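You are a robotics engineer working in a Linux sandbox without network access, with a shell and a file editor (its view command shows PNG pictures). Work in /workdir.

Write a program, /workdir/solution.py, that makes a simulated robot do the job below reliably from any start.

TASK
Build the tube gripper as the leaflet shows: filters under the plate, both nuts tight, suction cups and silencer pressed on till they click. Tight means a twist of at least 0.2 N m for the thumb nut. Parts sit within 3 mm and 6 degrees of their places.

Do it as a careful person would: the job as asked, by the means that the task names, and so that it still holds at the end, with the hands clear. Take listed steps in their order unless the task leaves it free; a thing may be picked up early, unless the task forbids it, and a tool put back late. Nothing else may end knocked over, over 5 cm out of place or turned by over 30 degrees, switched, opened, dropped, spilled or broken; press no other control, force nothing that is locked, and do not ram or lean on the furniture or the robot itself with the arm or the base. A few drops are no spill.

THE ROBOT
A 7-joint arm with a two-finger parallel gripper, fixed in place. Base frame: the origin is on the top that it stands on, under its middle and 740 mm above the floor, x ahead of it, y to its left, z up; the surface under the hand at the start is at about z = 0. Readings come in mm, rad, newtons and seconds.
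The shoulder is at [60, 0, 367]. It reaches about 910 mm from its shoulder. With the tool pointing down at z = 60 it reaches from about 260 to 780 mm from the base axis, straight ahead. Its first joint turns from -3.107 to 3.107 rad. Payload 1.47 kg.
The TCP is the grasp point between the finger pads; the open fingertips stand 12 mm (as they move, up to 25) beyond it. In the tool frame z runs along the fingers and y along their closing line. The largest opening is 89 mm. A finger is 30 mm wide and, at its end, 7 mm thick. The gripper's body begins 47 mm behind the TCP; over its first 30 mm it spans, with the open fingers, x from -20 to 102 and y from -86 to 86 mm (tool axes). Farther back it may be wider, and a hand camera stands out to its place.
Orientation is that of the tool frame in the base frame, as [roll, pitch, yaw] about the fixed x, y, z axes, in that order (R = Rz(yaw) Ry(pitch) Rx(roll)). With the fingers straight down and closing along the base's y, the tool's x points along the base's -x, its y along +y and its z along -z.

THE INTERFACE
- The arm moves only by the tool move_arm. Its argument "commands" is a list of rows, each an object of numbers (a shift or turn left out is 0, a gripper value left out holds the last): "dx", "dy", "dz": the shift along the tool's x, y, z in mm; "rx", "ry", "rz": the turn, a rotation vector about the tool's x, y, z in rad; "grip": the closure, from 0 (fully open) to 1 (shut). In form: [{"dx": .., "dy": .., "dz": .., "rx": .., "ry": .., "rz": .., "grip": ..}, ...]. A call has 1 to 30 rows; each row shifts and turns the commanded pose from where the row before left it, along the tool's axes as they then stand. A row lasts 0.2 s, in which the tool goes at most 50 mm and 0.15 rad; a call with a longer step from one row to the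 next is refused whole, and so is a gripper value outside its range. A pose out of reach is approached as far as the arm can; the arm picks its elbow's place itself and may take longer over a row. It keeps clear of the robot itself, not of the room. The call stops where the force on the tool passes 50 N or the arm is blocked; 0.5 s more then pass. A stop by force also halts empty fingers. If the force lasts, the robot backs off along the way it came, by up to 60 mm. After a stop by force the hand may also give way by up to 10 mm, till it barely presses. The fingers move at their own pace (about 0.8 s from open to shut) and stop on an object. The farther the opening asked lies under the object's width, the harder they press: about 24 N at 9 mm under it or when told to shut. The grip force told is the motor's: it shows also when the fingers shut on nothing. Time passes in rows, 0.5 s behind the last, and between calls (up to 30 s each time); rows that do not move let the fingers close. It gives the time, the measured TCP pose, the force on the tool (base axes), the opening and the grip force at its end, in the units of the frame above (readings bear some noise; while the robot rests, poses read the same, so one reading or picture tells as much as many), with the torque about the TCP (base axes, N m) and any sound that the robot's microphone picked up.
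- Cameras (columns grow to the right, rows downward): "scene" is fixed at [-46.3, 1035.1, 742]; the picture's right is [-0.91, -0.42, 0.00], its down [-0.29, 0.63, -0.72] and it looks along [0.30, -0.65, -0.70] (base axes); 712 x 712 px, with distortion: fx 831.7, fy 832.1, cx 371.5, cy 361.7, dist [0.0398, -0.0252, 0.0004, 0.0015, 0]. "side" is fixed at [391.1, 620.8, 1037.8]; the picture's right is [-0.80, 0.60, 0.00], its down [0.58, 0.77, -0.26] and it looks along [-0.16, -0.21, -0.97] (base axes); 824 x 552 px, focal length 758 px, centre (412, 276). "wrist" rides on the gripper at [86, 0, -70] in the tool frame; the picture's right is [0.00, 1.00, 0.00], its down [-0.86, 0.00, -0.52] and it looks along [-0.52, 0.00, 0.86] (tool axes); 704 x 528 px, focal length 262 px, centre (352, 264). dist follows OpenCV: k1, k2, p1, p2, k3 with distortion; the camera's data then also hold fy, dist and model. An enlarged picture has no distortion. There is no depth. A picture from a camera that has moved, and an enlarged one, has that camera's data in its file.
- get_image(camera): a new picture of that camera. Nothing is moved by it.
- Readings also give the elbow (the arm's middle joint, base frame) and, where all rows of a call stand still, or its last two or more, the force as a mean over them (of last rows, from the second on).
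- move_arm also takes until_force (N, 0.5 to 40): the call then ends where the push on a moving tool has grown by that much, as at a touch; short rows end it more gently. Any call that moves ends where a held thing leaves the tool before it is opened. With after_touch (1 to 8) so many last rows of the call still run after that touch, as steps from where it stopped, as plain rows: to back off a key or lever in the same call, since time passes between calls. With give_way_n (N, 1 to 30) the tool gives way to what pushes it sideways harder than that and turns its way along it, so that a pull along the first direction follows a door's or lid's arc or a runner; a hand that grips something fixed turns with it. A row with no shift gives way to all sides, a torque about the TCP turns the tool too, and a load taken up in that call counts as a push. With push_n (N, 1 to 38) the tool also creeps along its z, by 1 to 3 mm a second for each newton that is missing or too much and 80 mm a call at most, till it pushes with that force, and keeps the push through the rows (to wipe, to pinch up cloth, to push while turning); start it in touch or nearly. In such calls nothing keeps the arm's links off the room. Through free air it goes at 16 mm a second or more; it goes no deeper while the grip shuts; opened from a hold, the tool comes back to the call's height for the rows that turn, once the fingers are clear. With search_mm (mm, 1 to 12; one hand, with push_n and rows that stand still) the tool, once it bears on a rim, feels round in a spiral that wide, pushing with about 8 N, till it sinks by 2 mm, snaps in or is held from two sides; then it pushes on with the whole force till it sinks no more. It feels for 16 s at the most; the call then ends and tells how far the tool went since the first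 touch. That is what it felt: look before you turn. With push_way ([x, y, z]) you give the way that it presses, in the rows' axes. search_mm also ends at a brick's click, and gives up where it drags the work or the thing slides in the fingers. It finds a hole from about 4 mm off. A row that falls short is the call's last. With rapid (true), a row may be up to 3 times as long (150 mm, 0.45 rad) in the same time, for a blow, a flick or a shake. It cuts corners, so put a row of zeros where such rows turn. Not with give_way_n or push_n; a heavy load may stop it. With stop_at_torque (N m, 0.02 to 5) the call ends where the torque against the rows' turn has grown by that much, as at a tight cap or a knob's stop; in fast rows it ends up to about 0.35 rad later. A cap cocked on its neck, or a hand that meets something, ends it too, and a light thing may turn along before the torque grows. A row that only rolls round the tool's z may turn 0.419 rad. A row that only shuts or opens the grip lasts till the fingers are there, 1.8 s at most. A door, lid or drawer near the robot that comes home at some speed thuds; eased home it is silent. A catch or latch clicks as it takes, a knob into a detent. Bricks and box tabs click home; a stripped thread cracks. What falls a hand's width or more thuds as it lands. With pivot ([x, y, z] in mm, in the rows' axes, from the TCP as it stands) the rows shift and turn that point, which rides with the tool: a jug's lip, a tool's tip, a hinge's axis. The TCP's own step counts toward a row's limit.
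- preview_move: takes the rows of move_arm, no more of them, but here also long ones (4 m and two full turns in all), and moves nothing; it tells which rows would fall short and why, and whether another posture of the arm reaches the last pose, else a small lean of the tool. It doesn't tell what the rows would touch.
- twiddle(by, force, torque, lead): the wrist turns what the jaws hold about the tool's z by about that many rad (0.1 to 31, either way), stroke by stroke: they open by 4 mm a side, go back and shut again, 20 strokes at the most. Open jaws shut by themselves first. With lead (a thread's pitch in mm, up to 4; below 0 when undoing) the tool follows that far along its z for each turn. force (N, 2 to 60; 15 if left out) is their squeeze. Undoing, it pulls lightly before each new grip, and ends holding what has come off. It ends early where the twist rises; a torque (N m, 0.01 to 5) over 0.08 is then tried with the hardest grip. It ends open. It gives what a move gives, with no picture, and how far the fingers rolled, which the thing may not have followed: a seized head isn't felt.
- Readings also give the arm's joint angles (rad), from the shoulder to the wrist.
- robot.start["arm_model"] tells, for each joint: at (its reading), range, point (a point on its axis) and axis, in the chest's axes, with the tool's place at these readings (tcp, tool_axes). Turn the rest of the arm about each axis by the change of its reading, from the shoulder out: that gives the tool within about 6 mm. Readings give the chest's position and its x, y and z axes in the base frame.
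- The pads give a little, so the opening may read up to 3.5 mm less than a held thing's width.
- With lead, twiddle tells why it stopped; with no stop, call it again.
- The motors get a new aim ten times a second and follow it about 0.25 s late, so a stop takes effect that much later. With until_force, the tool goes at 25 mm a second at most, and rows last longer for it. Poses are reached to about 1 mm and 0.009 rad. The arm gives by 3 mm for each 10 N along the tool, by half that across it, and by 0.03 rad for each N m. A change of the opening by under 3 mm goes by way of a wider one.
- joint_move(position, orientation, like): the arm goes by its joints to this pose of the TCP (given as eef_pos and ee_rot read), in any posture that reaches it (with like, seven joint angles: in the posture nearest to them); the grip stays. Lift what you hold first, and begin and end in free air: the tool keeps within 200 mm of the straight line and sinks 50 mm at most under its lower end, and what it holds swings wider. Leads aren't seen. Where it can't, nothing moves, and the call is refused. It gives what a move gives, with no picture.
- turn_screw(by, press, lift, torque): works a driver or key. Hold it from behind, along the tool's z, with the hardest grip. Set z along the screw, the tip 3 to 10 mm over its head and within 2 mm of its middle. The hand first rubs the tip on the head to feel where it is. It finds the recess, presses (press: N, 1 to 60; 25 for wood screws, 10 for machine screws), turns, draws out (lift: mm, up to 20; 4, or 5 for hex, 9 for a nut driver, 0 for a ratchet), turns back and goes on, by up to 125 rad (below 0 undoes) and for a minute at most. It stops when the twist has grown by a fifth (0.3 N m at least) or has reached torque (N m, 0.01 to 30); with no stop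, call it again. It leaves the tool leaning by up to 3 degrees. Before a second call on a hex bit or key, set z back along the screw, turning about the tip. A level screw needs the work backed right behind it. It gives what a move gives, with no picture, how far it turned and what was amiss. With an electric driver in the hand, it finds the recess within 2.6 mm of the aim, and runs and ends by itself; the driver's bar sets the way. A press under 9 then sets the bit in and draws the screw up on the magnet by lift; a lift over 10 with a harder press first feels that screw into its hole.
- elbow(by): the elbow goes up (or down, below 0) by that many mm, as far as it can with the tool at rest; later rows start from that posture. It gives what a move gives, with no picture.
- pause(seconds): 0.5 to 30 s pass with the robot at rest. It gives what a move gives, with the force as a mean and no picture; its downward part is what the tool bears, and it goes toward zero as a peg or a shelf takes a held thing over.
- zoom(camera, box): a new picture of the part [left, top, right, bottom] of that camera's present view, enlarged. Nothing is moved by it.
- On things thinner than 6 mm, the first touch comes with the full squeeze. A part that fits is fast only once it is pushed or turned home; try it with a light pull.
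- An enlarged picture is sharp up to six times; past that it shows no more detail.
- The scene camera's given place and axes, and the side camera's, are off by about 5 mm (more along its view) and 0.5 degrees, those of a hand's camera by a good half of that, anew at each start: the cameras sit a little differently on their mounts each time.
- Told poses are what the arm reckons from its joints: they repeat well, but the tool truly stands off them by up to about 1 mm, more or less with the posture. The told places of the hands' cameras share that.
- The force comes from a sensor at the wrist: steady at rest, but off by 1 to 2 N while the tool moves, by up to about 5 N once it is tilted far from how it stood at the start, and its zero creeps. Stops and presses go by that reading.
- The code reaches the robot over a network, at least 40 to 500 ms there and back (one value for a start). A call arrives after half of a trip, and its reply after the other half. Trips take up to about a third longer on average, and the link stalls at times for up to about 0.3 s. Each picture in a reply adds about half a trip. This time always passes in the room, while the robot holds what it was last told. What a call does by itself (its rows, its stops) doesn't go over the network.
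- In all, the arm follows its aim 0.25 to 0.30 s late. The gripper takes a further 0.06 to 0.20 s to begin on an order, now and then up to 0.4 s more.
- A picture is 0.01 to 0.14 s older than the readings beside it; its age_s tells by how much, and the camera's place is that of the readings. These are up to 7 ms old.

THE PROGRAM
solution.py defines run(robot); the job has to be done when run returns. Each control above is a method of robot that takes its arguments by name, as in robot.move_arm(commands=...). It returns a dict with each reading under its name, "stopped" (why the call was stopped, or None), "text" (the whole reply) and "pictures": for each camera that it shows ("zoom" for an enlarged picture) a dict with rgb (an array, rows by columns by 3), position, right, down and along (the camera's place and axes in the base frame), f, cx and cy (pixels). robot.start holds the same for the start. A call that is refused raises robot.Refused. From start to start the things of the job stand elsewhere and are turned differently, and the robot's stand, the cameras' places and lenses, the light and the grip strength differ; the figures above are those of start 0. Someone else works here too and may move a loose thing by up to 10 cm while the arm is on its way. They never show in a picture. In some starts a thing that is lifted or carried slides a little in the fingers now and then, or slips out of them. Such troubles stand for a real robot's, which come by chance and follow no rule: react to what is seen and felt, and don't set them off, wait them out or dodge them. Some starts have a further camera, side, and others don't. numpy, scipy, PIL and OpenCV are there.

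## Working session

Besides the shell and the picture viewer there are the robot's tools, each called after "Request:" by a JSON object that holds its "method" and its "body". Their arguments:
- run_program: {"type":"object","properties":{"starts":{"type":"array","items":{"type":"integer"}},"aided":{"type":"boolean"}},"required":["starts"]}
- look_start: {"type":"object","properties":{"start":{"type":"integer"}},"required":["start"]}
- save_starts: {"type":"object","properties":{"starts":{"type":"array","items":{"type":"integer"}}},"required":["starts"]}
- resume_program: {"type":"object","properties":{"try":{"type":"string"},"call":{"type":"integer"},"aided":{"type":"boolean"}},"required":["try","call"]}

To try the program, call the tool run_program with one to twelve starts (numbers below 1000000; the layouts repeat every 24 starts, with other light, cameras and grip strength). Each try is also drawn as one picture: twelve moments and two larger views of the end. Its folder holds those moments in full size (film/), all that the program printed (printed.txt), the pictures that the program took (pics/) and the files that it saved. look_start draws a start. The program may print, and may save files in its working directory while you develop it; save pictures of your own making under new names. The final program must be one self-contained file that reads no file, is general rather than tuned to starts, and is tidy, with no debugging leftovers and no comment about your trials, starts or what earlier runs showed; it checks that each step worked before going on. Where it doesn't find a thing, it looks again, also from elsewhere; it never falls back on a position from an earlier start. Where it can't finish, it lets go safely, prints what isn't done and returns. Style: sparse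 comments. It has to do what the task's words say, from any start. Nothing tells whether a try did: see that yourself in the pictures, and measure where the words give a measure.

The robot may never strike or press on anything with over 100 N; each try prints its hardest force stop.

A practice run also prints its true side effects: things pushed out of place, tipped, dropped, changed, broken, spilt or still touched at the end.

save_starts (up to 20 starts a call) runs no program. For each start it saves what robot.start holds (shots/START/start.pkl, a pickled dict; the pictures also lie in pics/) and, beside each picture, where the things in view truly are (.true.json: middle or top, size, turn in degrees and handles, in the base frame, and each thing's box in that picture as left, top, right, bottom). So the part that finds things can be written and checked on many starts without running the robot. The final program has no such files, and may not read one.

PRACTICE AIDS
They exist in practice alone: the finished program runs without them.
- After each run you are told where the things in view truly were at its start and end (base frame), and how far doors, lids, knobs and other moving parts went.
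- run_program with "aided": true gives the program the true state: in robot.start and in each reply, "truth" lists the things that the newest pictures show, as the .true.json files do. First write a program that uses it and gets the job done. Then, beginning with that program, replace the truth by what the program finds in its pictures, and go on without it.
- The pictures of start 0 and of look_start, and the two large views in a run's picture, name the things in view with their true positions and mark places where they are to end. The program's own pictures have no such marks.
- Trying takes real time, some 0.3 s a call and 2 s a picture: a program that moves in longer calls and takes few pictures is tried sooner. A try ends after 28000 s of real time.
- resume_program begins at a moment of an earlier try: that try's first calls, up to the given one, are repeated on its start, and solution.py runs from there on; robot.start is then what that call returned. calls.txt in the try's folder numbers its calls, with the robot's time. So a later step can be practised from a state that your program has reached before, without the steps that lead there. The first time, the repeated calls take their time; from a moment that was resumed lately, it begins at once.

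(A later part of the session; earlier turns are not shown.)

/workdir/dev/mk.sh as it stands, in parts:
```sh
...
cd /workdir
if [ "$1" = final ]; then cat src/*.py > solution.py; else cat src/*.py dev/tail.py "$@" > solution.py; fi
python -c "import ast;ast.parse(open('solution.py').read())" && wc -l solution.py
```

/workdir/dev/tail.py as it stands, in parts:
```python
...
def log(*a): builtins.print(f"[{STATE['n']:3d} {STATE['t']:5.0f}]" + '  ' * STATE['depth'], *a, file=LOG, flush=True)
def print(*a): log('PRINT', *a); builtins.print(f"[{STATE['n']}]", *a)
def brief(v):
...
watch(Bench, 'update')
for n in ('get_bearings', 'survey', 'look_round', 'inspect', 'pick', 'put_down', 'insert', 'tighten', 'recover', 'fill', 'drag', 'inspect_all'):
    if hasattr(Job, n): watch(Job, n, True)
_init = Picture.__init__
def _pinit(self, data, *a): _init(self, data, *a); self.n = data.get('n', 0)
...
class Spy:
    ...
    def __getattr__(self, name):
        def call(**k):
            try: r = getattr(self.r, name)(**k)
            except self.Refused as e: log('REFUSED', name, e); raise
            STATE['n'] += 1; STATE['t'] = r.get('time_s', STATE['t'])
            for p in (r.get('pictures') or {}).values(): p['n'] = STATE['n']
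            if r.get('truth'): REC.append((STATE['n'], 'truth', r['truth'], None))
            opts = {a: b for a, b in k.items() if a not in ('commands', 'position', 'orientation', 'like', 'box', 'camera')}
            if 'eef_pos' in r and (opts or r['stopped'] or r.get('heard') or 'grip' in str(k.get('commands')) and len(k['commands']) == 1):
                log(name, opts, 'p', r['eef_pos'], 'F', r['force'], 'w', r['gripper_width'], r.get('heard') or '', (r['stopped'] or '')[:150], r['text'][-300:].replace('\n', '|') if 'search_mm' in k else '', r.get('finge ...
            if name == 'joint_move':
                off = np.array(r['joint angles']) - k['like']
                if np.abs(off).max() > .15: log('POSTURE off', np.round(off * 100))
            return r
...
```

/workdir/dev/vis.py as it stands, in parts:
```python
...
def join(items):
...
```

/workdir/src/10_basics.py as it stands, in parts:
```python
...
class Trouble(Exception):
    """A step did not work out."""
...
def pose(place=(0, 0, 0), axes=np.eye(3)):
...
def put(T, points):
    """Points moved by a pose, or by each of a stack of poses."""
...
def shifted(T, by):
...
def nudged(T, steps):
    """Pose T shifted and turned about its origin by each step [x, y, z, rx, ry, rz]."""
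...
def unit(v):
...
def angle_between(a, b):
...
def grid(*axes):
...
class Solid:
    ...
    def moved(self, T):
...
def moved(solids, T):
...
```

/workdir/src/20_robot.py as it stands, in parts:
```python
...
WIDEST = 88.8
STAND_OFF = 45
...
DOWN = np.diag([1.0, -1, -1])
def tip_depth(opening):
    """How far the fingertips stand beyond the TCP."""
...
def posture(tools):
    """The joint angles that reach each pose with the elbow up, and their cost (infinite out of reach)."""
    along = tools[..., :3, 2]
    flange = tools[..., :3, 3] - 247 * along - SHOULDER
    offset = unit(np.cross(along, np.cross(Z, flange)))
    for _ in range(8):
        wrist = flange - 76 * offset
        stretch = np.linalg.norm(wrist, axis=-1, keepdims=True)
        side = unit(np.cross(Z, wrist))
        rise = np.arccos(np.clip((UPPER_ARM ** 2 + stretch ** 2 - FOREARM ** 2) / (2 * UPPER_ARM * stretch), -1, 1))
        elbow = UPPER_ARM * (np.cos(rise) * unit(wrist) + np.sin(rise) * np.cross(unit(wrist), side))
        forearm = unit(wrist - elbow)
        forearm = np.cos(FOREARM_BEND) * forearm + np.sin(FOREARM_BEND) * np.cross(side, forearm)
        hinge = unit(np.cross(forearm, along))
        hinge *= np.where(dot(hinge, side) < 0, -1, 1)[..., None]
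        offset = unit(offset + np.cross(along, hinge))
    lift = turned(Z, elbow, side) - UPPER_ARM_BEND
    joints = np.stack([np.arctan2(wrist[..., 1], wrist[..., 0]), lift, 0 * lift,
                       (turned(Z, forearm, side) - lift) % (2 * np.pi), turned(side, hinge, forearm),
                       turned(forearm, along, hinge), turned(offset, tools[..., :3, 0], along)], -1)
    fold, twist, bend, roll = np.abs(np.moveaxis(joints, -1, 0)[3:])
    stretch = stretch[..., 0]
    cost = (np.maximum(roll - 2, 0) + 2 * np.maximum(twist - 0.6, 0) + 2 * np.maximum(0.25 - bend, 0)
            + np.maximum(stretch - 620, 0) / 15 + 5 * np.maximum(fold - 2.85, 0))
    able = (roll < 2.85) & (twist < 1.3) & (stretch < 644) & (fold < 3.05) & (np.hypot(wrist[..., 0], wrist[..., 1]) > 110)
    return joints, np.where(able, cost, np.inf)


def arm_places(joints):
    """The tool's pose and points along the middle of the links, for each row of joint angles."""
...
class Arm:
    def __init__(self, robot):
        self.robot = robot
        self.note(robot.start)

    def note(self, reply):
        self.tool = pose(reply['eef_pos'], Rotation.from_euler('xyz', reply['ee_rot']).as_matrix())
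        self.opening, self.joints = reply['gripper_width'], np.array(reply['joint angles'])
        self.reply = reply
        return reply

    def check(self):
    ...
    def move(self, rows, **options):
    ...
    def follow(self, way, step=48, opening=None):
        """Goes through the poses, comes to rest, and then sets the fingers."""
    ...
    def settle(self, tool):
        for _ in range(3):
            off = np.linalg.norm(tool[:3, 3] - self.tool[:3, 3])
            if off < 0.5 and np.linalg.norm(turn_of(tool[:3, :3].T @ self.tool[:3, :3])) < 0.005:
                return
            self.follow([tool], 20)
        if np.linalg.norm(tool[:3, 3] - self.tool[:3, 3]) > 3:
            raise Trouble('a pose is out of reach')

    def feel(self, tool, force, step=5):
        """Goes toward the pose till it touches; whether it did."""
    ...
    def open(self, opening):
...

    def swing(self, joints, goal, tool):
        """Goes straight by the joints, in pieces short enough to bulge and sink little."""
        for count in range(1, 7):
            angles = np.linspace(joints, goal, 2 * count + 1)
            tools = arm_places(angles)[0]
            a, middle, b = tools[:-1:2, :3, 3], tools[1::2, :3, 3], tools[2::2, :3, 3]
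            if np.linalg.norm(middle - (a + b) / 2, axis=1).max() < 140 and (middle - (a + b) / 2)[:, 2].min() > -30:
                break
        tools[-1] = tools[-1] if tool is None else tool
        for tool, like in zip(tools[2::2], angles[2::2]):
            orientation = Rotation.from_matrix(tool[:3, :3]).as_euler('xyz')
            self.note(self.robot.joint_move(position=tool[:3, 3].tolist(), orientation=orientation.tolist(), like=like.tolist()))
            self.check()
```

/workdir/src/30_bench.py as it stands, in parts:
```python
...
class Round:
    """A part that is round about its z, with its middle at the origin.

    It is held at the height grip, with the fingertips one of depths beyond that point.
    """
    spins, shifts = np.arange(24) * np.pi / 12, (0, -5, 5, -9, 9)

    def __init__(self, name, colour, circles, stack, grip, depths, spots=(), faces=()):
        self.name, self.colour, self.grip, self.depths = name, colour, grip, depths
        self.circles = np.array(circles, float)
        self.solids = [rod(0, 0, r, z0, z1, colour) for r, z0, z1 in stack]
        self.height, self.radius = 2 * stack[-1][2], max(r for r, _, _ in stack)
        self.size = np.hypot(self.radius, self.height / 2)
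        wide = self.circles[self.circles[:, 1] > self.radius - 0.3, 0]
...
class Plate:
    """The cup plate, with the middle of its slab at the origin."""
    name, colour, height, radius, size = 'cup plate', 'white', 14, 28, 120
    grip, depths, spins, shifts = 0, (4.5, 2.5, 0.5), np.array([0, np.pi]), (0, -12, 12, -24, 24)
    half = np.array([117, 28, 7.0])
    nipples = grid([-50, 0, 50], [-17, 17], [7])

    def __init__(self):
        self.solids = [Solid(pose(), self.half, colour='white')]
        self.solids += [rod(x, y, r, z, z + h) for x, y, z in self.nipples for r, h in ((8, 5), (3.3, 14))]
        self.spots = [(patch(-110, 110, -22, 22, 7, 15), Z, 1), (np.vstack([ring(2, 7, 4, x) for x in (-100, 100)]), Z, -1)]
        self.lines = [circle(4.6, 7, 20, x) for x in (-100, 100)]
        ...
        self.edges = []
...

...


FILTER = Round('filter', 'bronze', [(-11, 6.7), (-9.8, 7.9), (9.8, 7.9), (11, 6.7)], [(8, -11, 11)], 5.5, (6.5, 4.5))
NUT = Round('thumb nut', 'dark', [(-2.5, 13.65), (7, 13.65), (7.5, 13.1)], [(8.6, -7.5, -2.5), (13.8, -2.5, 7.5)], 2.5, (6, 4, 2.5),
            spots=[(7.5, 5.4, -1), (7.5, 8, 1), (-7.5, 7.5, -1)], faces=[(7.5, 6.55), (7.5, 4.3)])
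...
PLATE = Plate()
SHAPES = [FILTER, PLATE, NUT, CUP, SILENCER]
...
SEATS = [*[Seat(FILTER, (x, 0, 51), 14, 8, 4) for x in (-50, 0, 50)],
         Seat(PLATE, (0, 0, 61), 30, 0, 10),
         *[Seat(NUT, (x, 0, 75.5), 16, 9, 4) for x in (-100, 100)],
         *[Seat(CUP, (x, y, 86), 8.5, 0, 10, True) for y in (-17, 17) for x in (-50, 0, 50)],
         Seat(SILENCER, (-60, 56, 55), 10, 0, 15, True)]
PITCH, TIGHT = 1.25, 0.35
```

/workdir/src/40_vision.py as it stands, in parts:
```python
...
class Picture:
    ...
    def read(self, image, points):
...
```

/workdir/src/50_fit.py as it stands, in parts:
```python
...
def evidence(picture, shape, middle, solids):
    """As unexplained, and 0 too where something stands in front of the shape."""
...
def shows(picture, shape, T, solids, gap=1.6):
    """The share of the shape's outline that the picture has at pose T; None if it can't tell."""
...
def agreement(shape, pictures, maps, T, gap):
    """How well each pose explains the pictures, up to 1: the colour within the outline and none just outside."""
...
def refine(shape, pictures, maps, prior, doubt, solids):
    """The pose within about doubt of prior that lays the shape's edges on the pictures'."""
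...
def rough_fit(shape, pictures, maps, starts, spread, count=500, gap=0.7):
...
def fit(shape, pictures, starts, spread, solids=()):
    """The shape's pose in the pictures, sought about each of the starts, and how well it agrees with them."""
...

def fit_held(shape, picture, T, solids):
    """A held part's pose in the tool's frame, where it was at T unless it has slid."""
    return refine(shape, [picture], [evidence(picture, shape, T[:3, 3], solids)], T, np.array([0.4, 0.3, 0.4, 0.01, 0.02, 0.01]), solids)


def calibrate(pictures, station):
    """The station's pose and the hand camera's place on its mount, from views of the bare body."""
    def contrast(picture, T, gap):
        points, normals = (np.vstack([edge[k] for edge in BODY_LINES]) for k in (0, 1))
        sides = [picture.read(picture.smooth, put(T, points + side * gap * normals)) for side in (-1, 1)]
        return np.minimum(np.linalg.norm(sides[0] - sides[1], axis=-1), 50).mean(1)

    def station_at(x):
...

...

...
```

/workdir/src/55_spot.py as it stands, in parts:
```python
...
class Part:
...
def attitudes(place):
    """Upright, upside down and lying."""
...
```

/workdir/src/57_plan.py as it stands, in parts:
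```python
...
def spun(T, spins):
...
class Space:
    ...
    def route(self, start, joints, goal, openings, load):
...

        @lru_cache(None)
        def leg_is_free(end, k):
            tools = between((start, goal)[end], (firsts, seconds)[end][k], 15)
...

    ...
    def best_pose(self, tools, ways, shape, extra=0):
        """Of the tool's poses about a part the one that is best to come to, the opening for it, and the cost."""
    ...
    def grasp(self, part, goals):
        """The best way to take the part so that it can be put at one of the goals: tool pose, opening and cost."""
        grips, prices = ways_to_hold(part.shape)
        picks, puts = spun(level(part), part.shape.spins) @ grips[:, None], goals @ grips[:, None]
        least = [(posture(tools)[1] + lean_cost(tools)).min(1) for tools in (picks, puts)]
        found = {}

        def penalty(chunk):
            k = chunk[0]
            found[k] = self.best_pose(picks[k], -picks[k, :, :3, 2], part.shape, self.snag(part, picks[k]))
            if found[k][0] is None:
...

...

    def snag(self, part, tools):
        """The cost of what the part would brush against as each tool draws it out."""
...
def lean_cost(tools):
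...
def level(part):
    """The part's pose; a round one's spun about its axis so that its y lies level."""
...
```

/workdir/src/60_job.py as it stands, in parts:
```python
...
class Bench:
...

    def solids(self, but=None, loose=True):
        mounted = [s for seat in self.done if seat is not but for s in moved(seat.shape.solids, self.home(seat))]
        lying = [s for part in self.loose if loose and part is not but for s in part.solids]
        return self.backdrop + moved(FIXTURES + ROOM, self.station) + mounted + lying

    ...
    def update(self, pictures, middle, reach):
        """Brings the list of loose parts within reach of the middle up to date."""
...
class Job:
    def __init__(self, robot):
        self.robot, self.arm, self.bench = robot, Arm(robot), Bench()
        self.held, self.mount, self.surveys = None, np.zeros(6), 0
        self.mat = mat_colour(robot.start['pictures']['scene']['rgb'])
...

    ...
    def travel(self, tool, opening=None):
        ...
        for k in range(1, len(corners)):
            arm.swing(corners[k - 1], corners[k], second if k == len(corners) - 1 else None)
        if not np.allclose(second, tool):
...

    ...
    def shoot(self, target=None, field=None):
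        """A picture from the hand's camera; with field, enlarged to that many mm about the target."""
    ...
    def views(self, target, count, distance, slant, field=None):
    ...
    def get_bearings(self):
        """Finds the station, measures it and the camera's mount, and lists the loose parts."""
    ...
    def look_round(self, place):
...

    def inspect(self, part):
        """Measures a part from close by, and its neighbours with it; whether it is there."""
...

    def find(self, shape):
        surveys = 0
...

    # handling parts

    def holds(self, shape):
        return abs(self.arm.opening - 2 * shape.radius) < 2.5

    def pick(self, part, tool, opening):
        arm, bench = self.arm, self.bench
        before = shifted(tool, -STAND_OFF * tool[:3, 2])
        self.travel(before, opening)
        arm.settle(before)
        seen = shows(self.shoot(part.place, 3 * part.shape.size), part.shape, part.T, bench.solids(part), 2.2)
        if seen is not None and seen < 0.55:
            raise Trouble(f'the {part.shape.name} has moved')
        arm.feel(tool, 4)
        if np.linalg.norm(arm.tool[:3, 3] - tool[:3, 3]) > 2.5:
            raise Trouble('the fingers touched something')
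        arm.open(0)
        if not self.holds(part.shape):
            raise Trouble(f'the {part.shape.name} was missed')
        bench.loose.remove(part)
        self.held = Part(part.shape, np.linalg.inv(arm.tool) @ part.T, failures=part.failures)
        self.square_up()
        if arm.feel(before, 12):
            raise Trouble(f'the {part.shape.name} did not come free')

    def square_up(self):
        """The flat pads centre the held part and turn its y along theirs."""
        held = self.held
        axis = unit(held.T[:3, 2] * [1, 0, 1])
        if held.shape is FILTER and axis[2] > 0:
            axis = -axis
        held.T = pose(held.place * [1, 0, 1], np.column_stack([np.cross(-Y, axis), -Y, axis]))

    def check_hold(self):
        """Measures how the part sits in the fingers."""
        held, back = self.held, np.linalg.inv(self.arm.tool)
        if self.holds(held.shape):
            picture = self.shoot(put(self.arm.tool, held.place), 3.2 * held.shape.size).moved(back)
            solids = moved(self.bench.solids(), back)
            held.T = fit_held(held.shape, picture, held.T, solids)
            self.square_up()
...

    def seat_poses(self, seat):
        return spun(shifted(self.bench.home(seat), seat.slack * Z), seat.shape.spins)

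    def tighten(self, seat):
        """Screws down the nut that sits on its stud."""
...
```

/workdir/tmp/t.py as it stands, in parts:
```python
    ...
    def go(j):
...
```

View /workdir/shots/2/pics/000_scene.png

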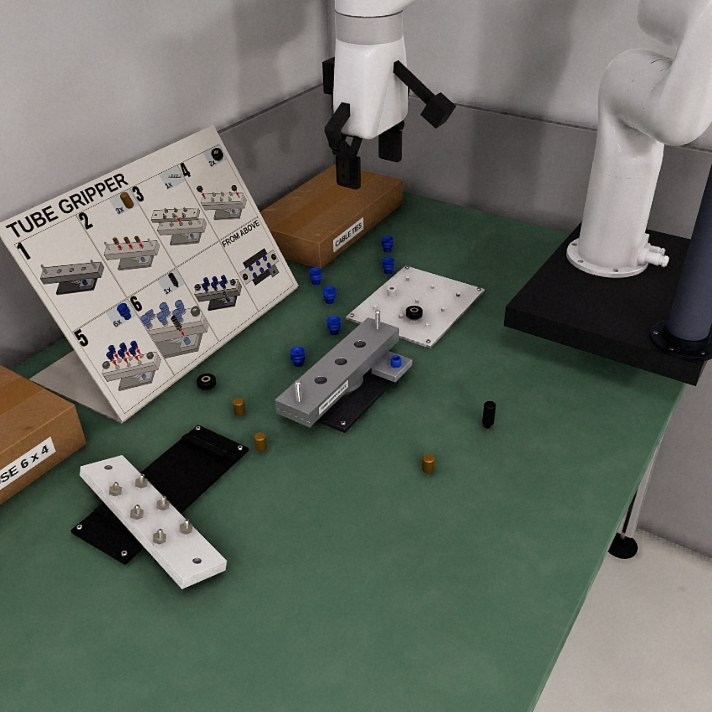

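```bash
cd /workdir && python - <<'EOF'
import re
def sub(f, a, b, n=1):
    s=open(f).read(); assert s.count(a)>=1, (f,a); open(f,'w').write(s.replace(a,b) if n==0 else s.replace(a,b,n))
R='src/20_robot.py'
sub(R,"""    fold, twist, bend, roll = np.abs(np.moveaxis(joints, -1, 0)[3:])
    stretch = stretch[..., 0]
    cost = (np.maximum(roll - 2, 0) + 2 * np.maximum(twist - 0.6, 0) + 2 * np.maximum(0.25 - bend, 0)
            + np.maximum(stretch - 620, 0) / 15 + 5 * np.maximum(fold - 2.85, 0))
    able = (roll < 2.85) & (twist < 1.3) & (stretch < 644) & (fold < 3.05) & (np.hypot(wrist[..., 0], wrist[..., 1]) > 110)
    return joints, np.where(able, cost, np.inf)
""","""    fold, twist, bend, roll = joints[..., 3], np.abs(joints[..., 4]), joints[..., 5], np.abs(joints[..., 6])
    stretch, reach = stretch[..., 0], np.hypot(wrist[..., 0], wrist[..., 1])
    cost = (np.maximum(roll - 2, 0) + 2 * np.maximum(twist - 0.6, 0) + 4 * np.maximum(0.35 - bend, 0)
            + np.maximum(stretch - 620, 0) / 15 + 5 * np.maximum(fold - 2.85, 0))
    able = (roll < 2.85) & (twist < 1.3) & (bend > 0.1) & (stretch < 644) & (fold < 3.05) & (reach > 110)
    return joints, np.where(able, cost, np.inf)
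""")
sub(R,"""        self.robot = robot
        self.note(robot.start)
""","""        self.robot, self.clicks = robot, 0
        self.note(robot.start)
""")
sub(R,"""        self.reply = reply
""","""        self.clicks += any(word in str(reply.get('heard')) for word in ('snap', 'click'))
        self.reply = reply
""")
s=open(R).read()
i=s.index("    def swing(self, joints, goal, tool):")
s=s[:i]+'''    def sweep(self, start, goal, tool=None):
        """Goes straight by the joints, in halves where one move would bulge, sink or be refused."""
        halfway = (start + goal) / 2
        first, middle, last = arm_places(np.array([start, halfway, goal]))[0]
        bulge, short = (middle - (first + last) / 2)[:3, 3], np.abs(goal - start).max() < 0.2
        tool = last if tool is None else tool
        if short or np.linalg.norm(bulge) < 140 and bulge[2] > -30:
            try:
                orientation = Rotation.from_matrix(tool[:3, :3]).as_euler('xyz')
                self.note(self.robot.joint_move(position=tool[:3, 3].tolist(), orientation=orientation.tolist(), like=goal.tolist()))
                return self.check()
            except self.robot.Refused:
                if short:
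                    return self.follow([tool])
        self.sweep(start, halfway)
        self.sweep(halfway, goal, tool)


'''
open(R,'w').write(s)

B='src/30_bench.py'
sub(B,"    spins, shifts = np.arange(24) * np.pi / 12, (0, -5, 5, -9, 9)","    spins, rolls, shifts = np.arange(24) * np.pi / 12, (0,), (0, -5, 5, -9, 9)")
sub(B,"    grip, depths, spins, shifts = 0, (4.5, 2.5, 0.5), np.array([0, np.pi]), (0, -12, 12, -24, 24)",
      "    grip, depths = 0, (4.5, 2.5, 0.5)\n    spins, rolls, shifts = np.array([0, np.pi]), (0, -0.08, 0.08, -0.16, 0.16), (0, -12, 12, -24, 24)")

P='src/57_plan.py'
sub(P,"""        picks, puts = spun(level(part), part.shape.spins) @ grips[:, None], goals @ grips[:, None]
        least = [(posture(tools)[1] + lean_cost(tools)).min(1) for tools in (picks, puts)]
""","""        spin, roll = grid(part.shape.spins, part.shape.rolls).T
        picks = spun(level(part), spin) @ nudged(pose(), np.outer(roll, np.r_[0, 0, 0, X])) @ grips[:, None]
        puts, askew = goals @ grips[:, None], 12 * np.abs(roll)
        least = [(posture(tools)[1] + lean_cost(tools) + extra).min(1) for tools, extra in ((picks, askew), (puts, 0))]
""")
sub(P,"part.shape, self.snag(part, picks[k]))","part.shape, self.snag(part, picks[k]) + askew)")

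F='src/50_fit.py'
s=open(F).read()
i,j=s.index("def fit_held("),s.index("def calibrate(")
s=s[:i]+'''def fit_held(shape, picture, T, solids):
    """A held part's pose in the tool's frame, where it was at T unless it has slid along the pads."""
    maps = [evidence(picture, shape, T[:3, 3], solids)]
    stayed = refine(shape, [picture], maps, T, np.array([0.4, 0.3, 0.4, 0.01, 0.02, 0.01]), solids)
    slid = rough_fit(shape, [picture], maps, [T], [4, 0.3, 5, 0.005, 0.2, 0.005])[0]
    slid = refine(shape, [picture], maps, slid, np.array([1, 0.3, 1, 0.01, 0.05, 0.01]), solids)
    scores = agreement(shape, [picture], maps, np.array([stayed, slid]), 0.7)
    log('held scores', (scores * 100).round(), brief(stayed), brief(slid))
    return slid if scores[1] > scores[0] + 0.05 else stayed


'''+s[j:]
open(F,'w').write(s)

J='src/60_job.py'
sub(J,"arm.swing(corners","arm.sweep(corners")
s=open(J).read()
i=s.index("    # handling parts")
s=s[:i]+'''    # handling parts

    def holds(self, shape):
        return abs(self.arm.opening - 2 * shape.radius) < 2.5

    def pick(self, part, tool, opening):
        arm, bench, name = self.arm, self.bench, part.shape.name
        before = shifted(tool, -STAND_OFF * tool[:3, 2])
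        self.travel(before, opening)
        arm.settle(before)
        seen = shows(self.shoot(part.place, 3 * part.shape.size), part.shape, part.T, bench.solids(part), 2.2)
        if seen is not None and seen < 0.55:
            raise Trouble(f'the {name} has moved')
        arm.feel(tool, 4)
        if np.linalg.norm(arm.tool[:3, 3] - tool[:3, 3]) > 2.5:
            raise Trouble('the fingers touched something')
        arm.open(0)
        if not self.holds(part.shape):
            raise Trouble(f'the {name} was missed')
        T = np.linalg.inv(arm.tool) @ part.T
        if arm.feel(before, 12):
            if self.holds(part.shape):
                arm.feel(tool, 4)
            raise Trouble(f'the {name} did not come along')
        bench.loose.remove(part)
        self.held = Part(part.shape, squared(part.shape, shifted(T, -T[1, 3] * Y)), failures=part.failures)

    def check_hold(self):
        """Measures how the part sits in the fingers."""
        held, back = self.held, np.linalg.inv(self.arm.tool)
        if not self.holds(held.shape):
            raise Trouble(f'the {held.shape.name} has slipped')
        picture = self.shoot(put(self.arm.tool, held.place), 3.2 * held.shape.size).moved(back)
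        held.T = squared(held.shape, fit_held(held.shape, picture, held.T, moved(self.bench.solids(), back)))

    def choose(self, goals, stay):
        """The tool's pose at the best of the goals, and the opening to let go there; stay favours near ones."""
        tools = goals @ np.linalg.inv(self.held.T)
        turns = Rotation.from_matrix(tools[:, :3, :3] @ self.arm.tool[:3, :3].T).magnitude()
        shifts = np.linalg.norm(tools[:, :3, 3] - self.arm.tool[:3, 3], axis=1) / 100
        tool, opening, _ = self.bench.space().best_pose(tools, Z, self.held.shape, stay * (turns + shifts))
        if tool is None:
            raise Trouble(f'the {self.held.shape.name} cannot be put down as it is held')
        return tool, opening

    def hover(self, goals, height):
        """Brings the held part over the best of the goals and measures it there; gives what choose gives."""
        tool, opening = self.choose(goals, 0.05)
        for _ in range(3):
            self.travel(shifted(tool, height * Z))
            self.check_hold()
            tool, opening = self.choose(goals, 2)
            if Rotation.from_matrix(tool[:3, :3] @ self.arm.tool[:3, :3].T).magnitude() < 0.3:
                return tool, opening
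        raise Trouble(f'the {self.held.shape.name} keeps turning in the fingers')

    def let_go(self, opening):
        self.arm.open(opening)
        self.held = None
        self.arm.follow([shifted(self.arm.tool, STAND_OFF * Z)], 25)

    def put_down(self, tool, opening):
        self.arm.settle(shifted(tool, 20 * Z))
        self.arm.feel(shifted(tool, -2 * Z), 4, 2.5)
        self.bench.loose.append(Part(self.held.shape, self.arm.tool @ self.held.T, failures=self.held.failures))
        self.let_go(opening)

    def fetch(self, seat):
        """Takes up a part for the seat; whether it is held fit to go there, or was only put down in a better way."""
        part = self.find(seat.shape)
        part.failures += 1
        space, plans = self.bench.space(part), []
        options = [(0, self.bench.seat_poses(seat)), (3, self.bench.rests(part, False))]
        if part.shape is not PLATE and part.T[2, 2] < -0.3:
            options.append((5, self.bench.rests(part, True)))
        for price, goals in options:
            if not plans or min(plan[0] for plan in plans) > price + 1:
                tool, opening, cost = space.grasp(part, goals)
                plans.append((cost + price, price, tool, opening, goals))
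        _, price, tool, opening, goals = min(plans, key=lambda plan: plan[0])
        if tool is None:
            raise Trouble(f'the {part.shape.name} cannot be gripped where it is')
        self.pick(part, tool, opening)
        if price:
            self.put_down(*self.hover(goals, 35))
        return not price

    def insert(self, seat):
        """Feels the held part onto its mate, presses it home and lets go."""
        arm, lead = self.arm, seat.entry - seat.slack

        def is_home():
            short = put(arm.tool, self.held.place)[2] - self.bench.home(seat)[2, 3]
            return short < seat.slack + 2 and (arm.clicks > clicks or not seat.clicks)

        for _ in range(3):
            tool, opening = self.hover(self.bench.seat_poses(seat), lead + 16)
            arm.settle(shifted(tool, (lead + 4) * Z))
            clicks = arm.clicks
            arm.feel(shifted(tool, -(seat.slack + 4) * Z), seat.force, 2)
            if not is_home() and self.holds(seat.shape):
                arm.move([{}] * 10, push_n=seat.force + 6, search_mm=3, push_way=(-Z @ arm.tool[:3, :3]).tolist())
            if is_home():
                return self.let_go(opening)
            arm.feel(shifted(arm.tool, (lead + 16) * Z), 25)
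        raise Trouble(f'the {seat.shape.name} did not go home')

    def tighten(self, seat):
        """Screws down the nut that sits on its stud; whether the twist rose to TIGHT."""
        arm, home = self.arm, self.bench.home(seat)
        lowest = home @ pose((tip_depth(2 * NUT.radius) - 3) * Z, DOWN)
        tool = self.bench.space(seat).best_pose(spun(shifted(lowest, 7.5 * Z), NUT.spins), Z, NUT)[0]
        if tool is None:
            raise Trouble('the nut is out of reach')
        self.travel(shifted(tool, STAND_OFF * Z), 42)
        arm.feel(tool, 6)
        for _ in range(5):
            arm.settle(pose([*home[:2, 3], max(arm.tool[2, 3], lowest[2, 3])], swing(arm.tool[:3, 2], -Z) @ arm.tool[:3, :3]))
            stop = arm.note(self.robot.twiddle(by=5 * np.pi, lead=PITCH, torque=TIGHT))['stopped']
            if stop:
                break
        arm.follow([shifted(arm.tool, STAND_OFF * Z)], 25)
        return 'torque' in (stop or '')

    def verify(self, seat, pictures):
        """Whether the part sits in its place; if it has left its mate, it counts as loose again."""
        bench, shape, home = self.bench, seat.shape, self.bench.home(seat)
        scores = [shows(p, shape, home, bench.solids(seat), 1.8) for p in pictures]
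        if max([score for score in scores if score is not None], default=0) > 0.6:
            return True
        part = Part(shape, home)
        there = self.measure(part, bench.solids(seat))[0]
        off, tilt = part.place - home[:3, 3], angle_between(level(part)[:3, 2], Z)
        if there and np.linalg.norm(off) < 2.5 and tilt < 0.1:
            return True
        if not (there and shape is NUT and np.linalg.norm(off[:2]) < 2.5 and tilt < 0.15):
            bench.done.remove(seat)
            bench.loose += [part] * there
        return False

    def recover(self):
        """Gets the hand empty and clear after something went wrong, and looks at what lies about."""
        arm, held = self.arm, self.held
        if held and arm.opening > 4:
            part = Part(held.shape, arm.tool @ held.T)
            rests = [self.bench.rests(part, lying) for lying in (False, True)[:1 + (held.shape is not PLATE)]]
            tool, opening = self.choose(np.vstack(rests), 0.5)
            self.travel(shifted(tool, 35 * Z))
            self.put_down(tool, opening)
        else:
            self.held = None
            arm.open(min(max(arm.opening, 28) + 8, WIDEST))
            arm.feel(shifted(arm.tool, -STAND_OFF * arm.tool[:3, 2]), 15)
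        self.look_round(arm.tool[:3, 3])

    def fill(self, seat):
        bench, upset = self.bench, False
        for _ in range(12):
            try:
                if upset:
                    self.recover()
                    upset = False
                if seat not in bench.done:
                    if not self.fetch(seat):
                        continue
                    self.insert(seat)
                    bench.done.append(seat)
                tight = seat.shape is not NUT or self.tighten(seat)
                if self.verify(seat, [self.shoot(bench.home(seat)[:3, 3], 4 * seat.shape.size)]) and tight:
                    return
                raise Trouble(f'the {seat.shape.name} does not sit right')
            except (Trouble, self.robot.Refused) as trouble:
                print(f'Trying again: {trouble}.')
                upset = True
        raise Trouble(f'the {seat.shape.name} could not be fitted')

    def build(self):
        self.get_bearings()
        self.todo = list(SEATS)
        for _ in range(3):
            while self.todo:
                self.fill(self.todo[0])
                del self.todo[0]
            pictures = self.views(put(self.bench.station, [0, 10, 75]), 2, 240, 0.5, 280)
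            self.todo = [seat for seat in SEATS if seat.shape is not FILTER and not self.verify(seat, pictures)]
            if not self.todo:
                return

    def leave(self):
        """Ends with the hand empty and well clear of the work."""
        if self.held:
            self.recover()
        self.arm.feel(shifted(self.arm.tool, 40 * Z), 10)


def run(robot):
    job = Job(robot)
    for step in (job.build, job.leave):
        try:
            step()
        except (Trouble, robot.Refused) as trouble:
            print(f'Stopped: {trouble}.')
    print('Not done: ' + ', '.join(seat.shape.name for seat in job.todo) if job.todo else 'The tube gripper is built.')
'''
s=s.replace("self.held, self.mount, self.surveys = None, np.zeros(6), 0","self.held, self.mount, self.surveys, self.todo = None, np.zeros(6), 0, list(SEATS)").replace("        self.todo = list(SEATS)\n        for _ in range(3):","        for _ in range(3):")
i,j=s.index("    def inspect(self, part):"),s.index("    def find(self, shape):")
s=s[:i]+'''    def measure(self, part, solids):
        """Measures a part from close by; whether it is there, and the pictures."""
        big = part.shape is PLATE
        pictures = self.views(part.place, 2, *((280, 0.5, 320) if big else (220, 0.68, 160)))
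        starts, spread = ([part.T], [7, 7, 7, 0.12, 0.12, 0.06]) if big else (attitudes(part.place), [5, 5, 4, 0.35, 0.35, 0.35])
        fits = [(shape, *fit(shape, pictures, starts, spread, solids)) for shape in SHAPES if shape.colour == part.shape.colour]
        shape, T, quality = max(fits, key=lambda f: f[2])
        there = bool(quality > 0.3) and all((shows(p, shape, T, solids) or 1) > 0.55 for p in pictures)
        if there:
            part.shape, part.T, part.quality = shape, pose(T[:3, 3]) if not big and T[2, 2] > np.cos(0.07) else T, 1
        return there, pictures

    def inspect(self, part):
        """Measures a loose part and notes its neighbours; whether it is there."""
        there, pictures = self.measure(part, self.bench.solids(part))
        if not there:
            self.bench.loose.remove(part)
        self.bench.update(pictures, part.place, 85)
        return there

'''+s[j:]
s=s.replace('''    def solids(self, but=None, loose=True):''','''    def seat_poses(self, seat):
        return spun(shifted(self.home(seat), seat.slack * Z), seat.shape.spins)

    def solids(self, but=None):''').replace("if loose and part is not but","if part is not but")
open(J,'w').write(s)
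sub(P,'''@lru_cache(None)
def ways_to_hold''','''def squared(shape, T):
    """A pose in the tool's frame, turned as the flat pads turn what they hold."""
    axis = unit(T[:3, 2] * [1, 0, 1])
    if shape is FILTER and axis[2] > 0:
        axis = -axis
    return pose(T[:3, 3], np.column_stack([np.cross(-Y, axis), -Y, axis]))


@lru_cache(None)
def ways_to_hold''')
T='dev/tail.py'
sub(T,"'inspect', 'pick', 'put_down', 'insert', 'tighten', 'recover', 'fill', 'drag', 'inspect_all'","'inspect', 'pick', 'put_down', 'insert', 'tighten', 'recover', 'fill', 'drag', 'verify'")
sub(T,"            if r.get('truth'): REC.append((STATE['n'], 'truth', r['truth'], None))","            if r.get('truth'): REC.append((STATE['n'], 'truth', r['truth'], None)); STATE['truth'] = r['truth']")
sub(T,"_init = Picture.__init__","""def nearest(place):
    ts = STATE.get('truth') or []
    return min(ts, key=lambda t: np.linalg.norm(np.array(t['centre']) - place)) if ts else None
def against(tag, shape, T, frame):
    mid = put(T, [0, 0, 7 if shape is PLATE else 0]); t = nearest(mid)
    if t: log('TRUTH', tag, t['name'], 'truth-est', frame[:3, :3].T @ (np.array(t['centre']) - mid), 'tilt', t['tilt'], 'est', np.degrees(angle_between(T[:3, 2], Z)).round(1))
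_ch, _ms = Job.check_hold, Job.measure
def _check(self): _ch(self); against('held', self.held.shape, self.arm.tool @ self.held.T, self.arm.tool)
def _meas(self, part, solids):
    r = _ms(self, part, solids); against('loose' if r[0] else 'absent', part.shape, part.T, pose()); return r
Job.check_hold, Job.measure = _check, _meas
_init = Picture.__init__""")
sub(T,"""            if name == 'joint_move':""","""            if name == 'move_arm' and STATE['job']:
                nominal = posture(pose(r['eef_pos'], Rotation.from_euler('xyz', r['ee_rot']).as_matrix()))[0]
                if np.abs(nominal - r['joint angles'])[:6].max() > .6 and STATE['n'] > 3: log('DRIFT', np.round(nominal * 100), np.round(np.array(r['joint angles']) * 100))
            if name == 'joint_move':""")
EOF
grep -n "def log\|^def brief" dev/lib.py; echo "def log(*a): print(*a)
def brief(v): return f'{v[:3,3]}/{np.degrees(angle_between(v[:3,2],Z)):.1f}'" >> dev/lib.py
dev/mk.sh && timeout 550 python dev/t_plan.py 3 5 11 12 13 14 17 18 20 23 2>&1 | tail -60
```

```text
1532 solution.py
== 3
   filter [101. -42.  11.] 483 cost 2.6 op 30 lean 0.0 in hand [-9.  -0.  23.6] t 3.1
   thumb nut [-94. 101.   8.] 242 cost 3.5 op 41.6 lean 10.0 in hand [ 9.4  0.  20.8] t 2.1
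== 5
== 11
== 12
== 13
   suction cup NONE [-137.  -17.   11.] 361 0.8 tilt 90.0
== 14
   cup plate [309. -69.  25.] 762 cost 3.1 op 70 lean 10.0 in hand [23.6  0.  22.8] t 0.1
== 17
== 18
   filter [318. 100.  11.] 635 cost 2.0 op 30 lean 0.0 in hand [ 5.   0.  23.6] t 2.1
== 20
   filter [245. 173.  11.] 554 cost 2.8 op 30 lean 0.0 in hand [-9.  -0.  23.6] t 2.2
== 23
   filter [341.  35.  11.] 658 cost 2.2 op 30 lean 0.0 in hand [-9.  -0.  23.6] t 2.5
```

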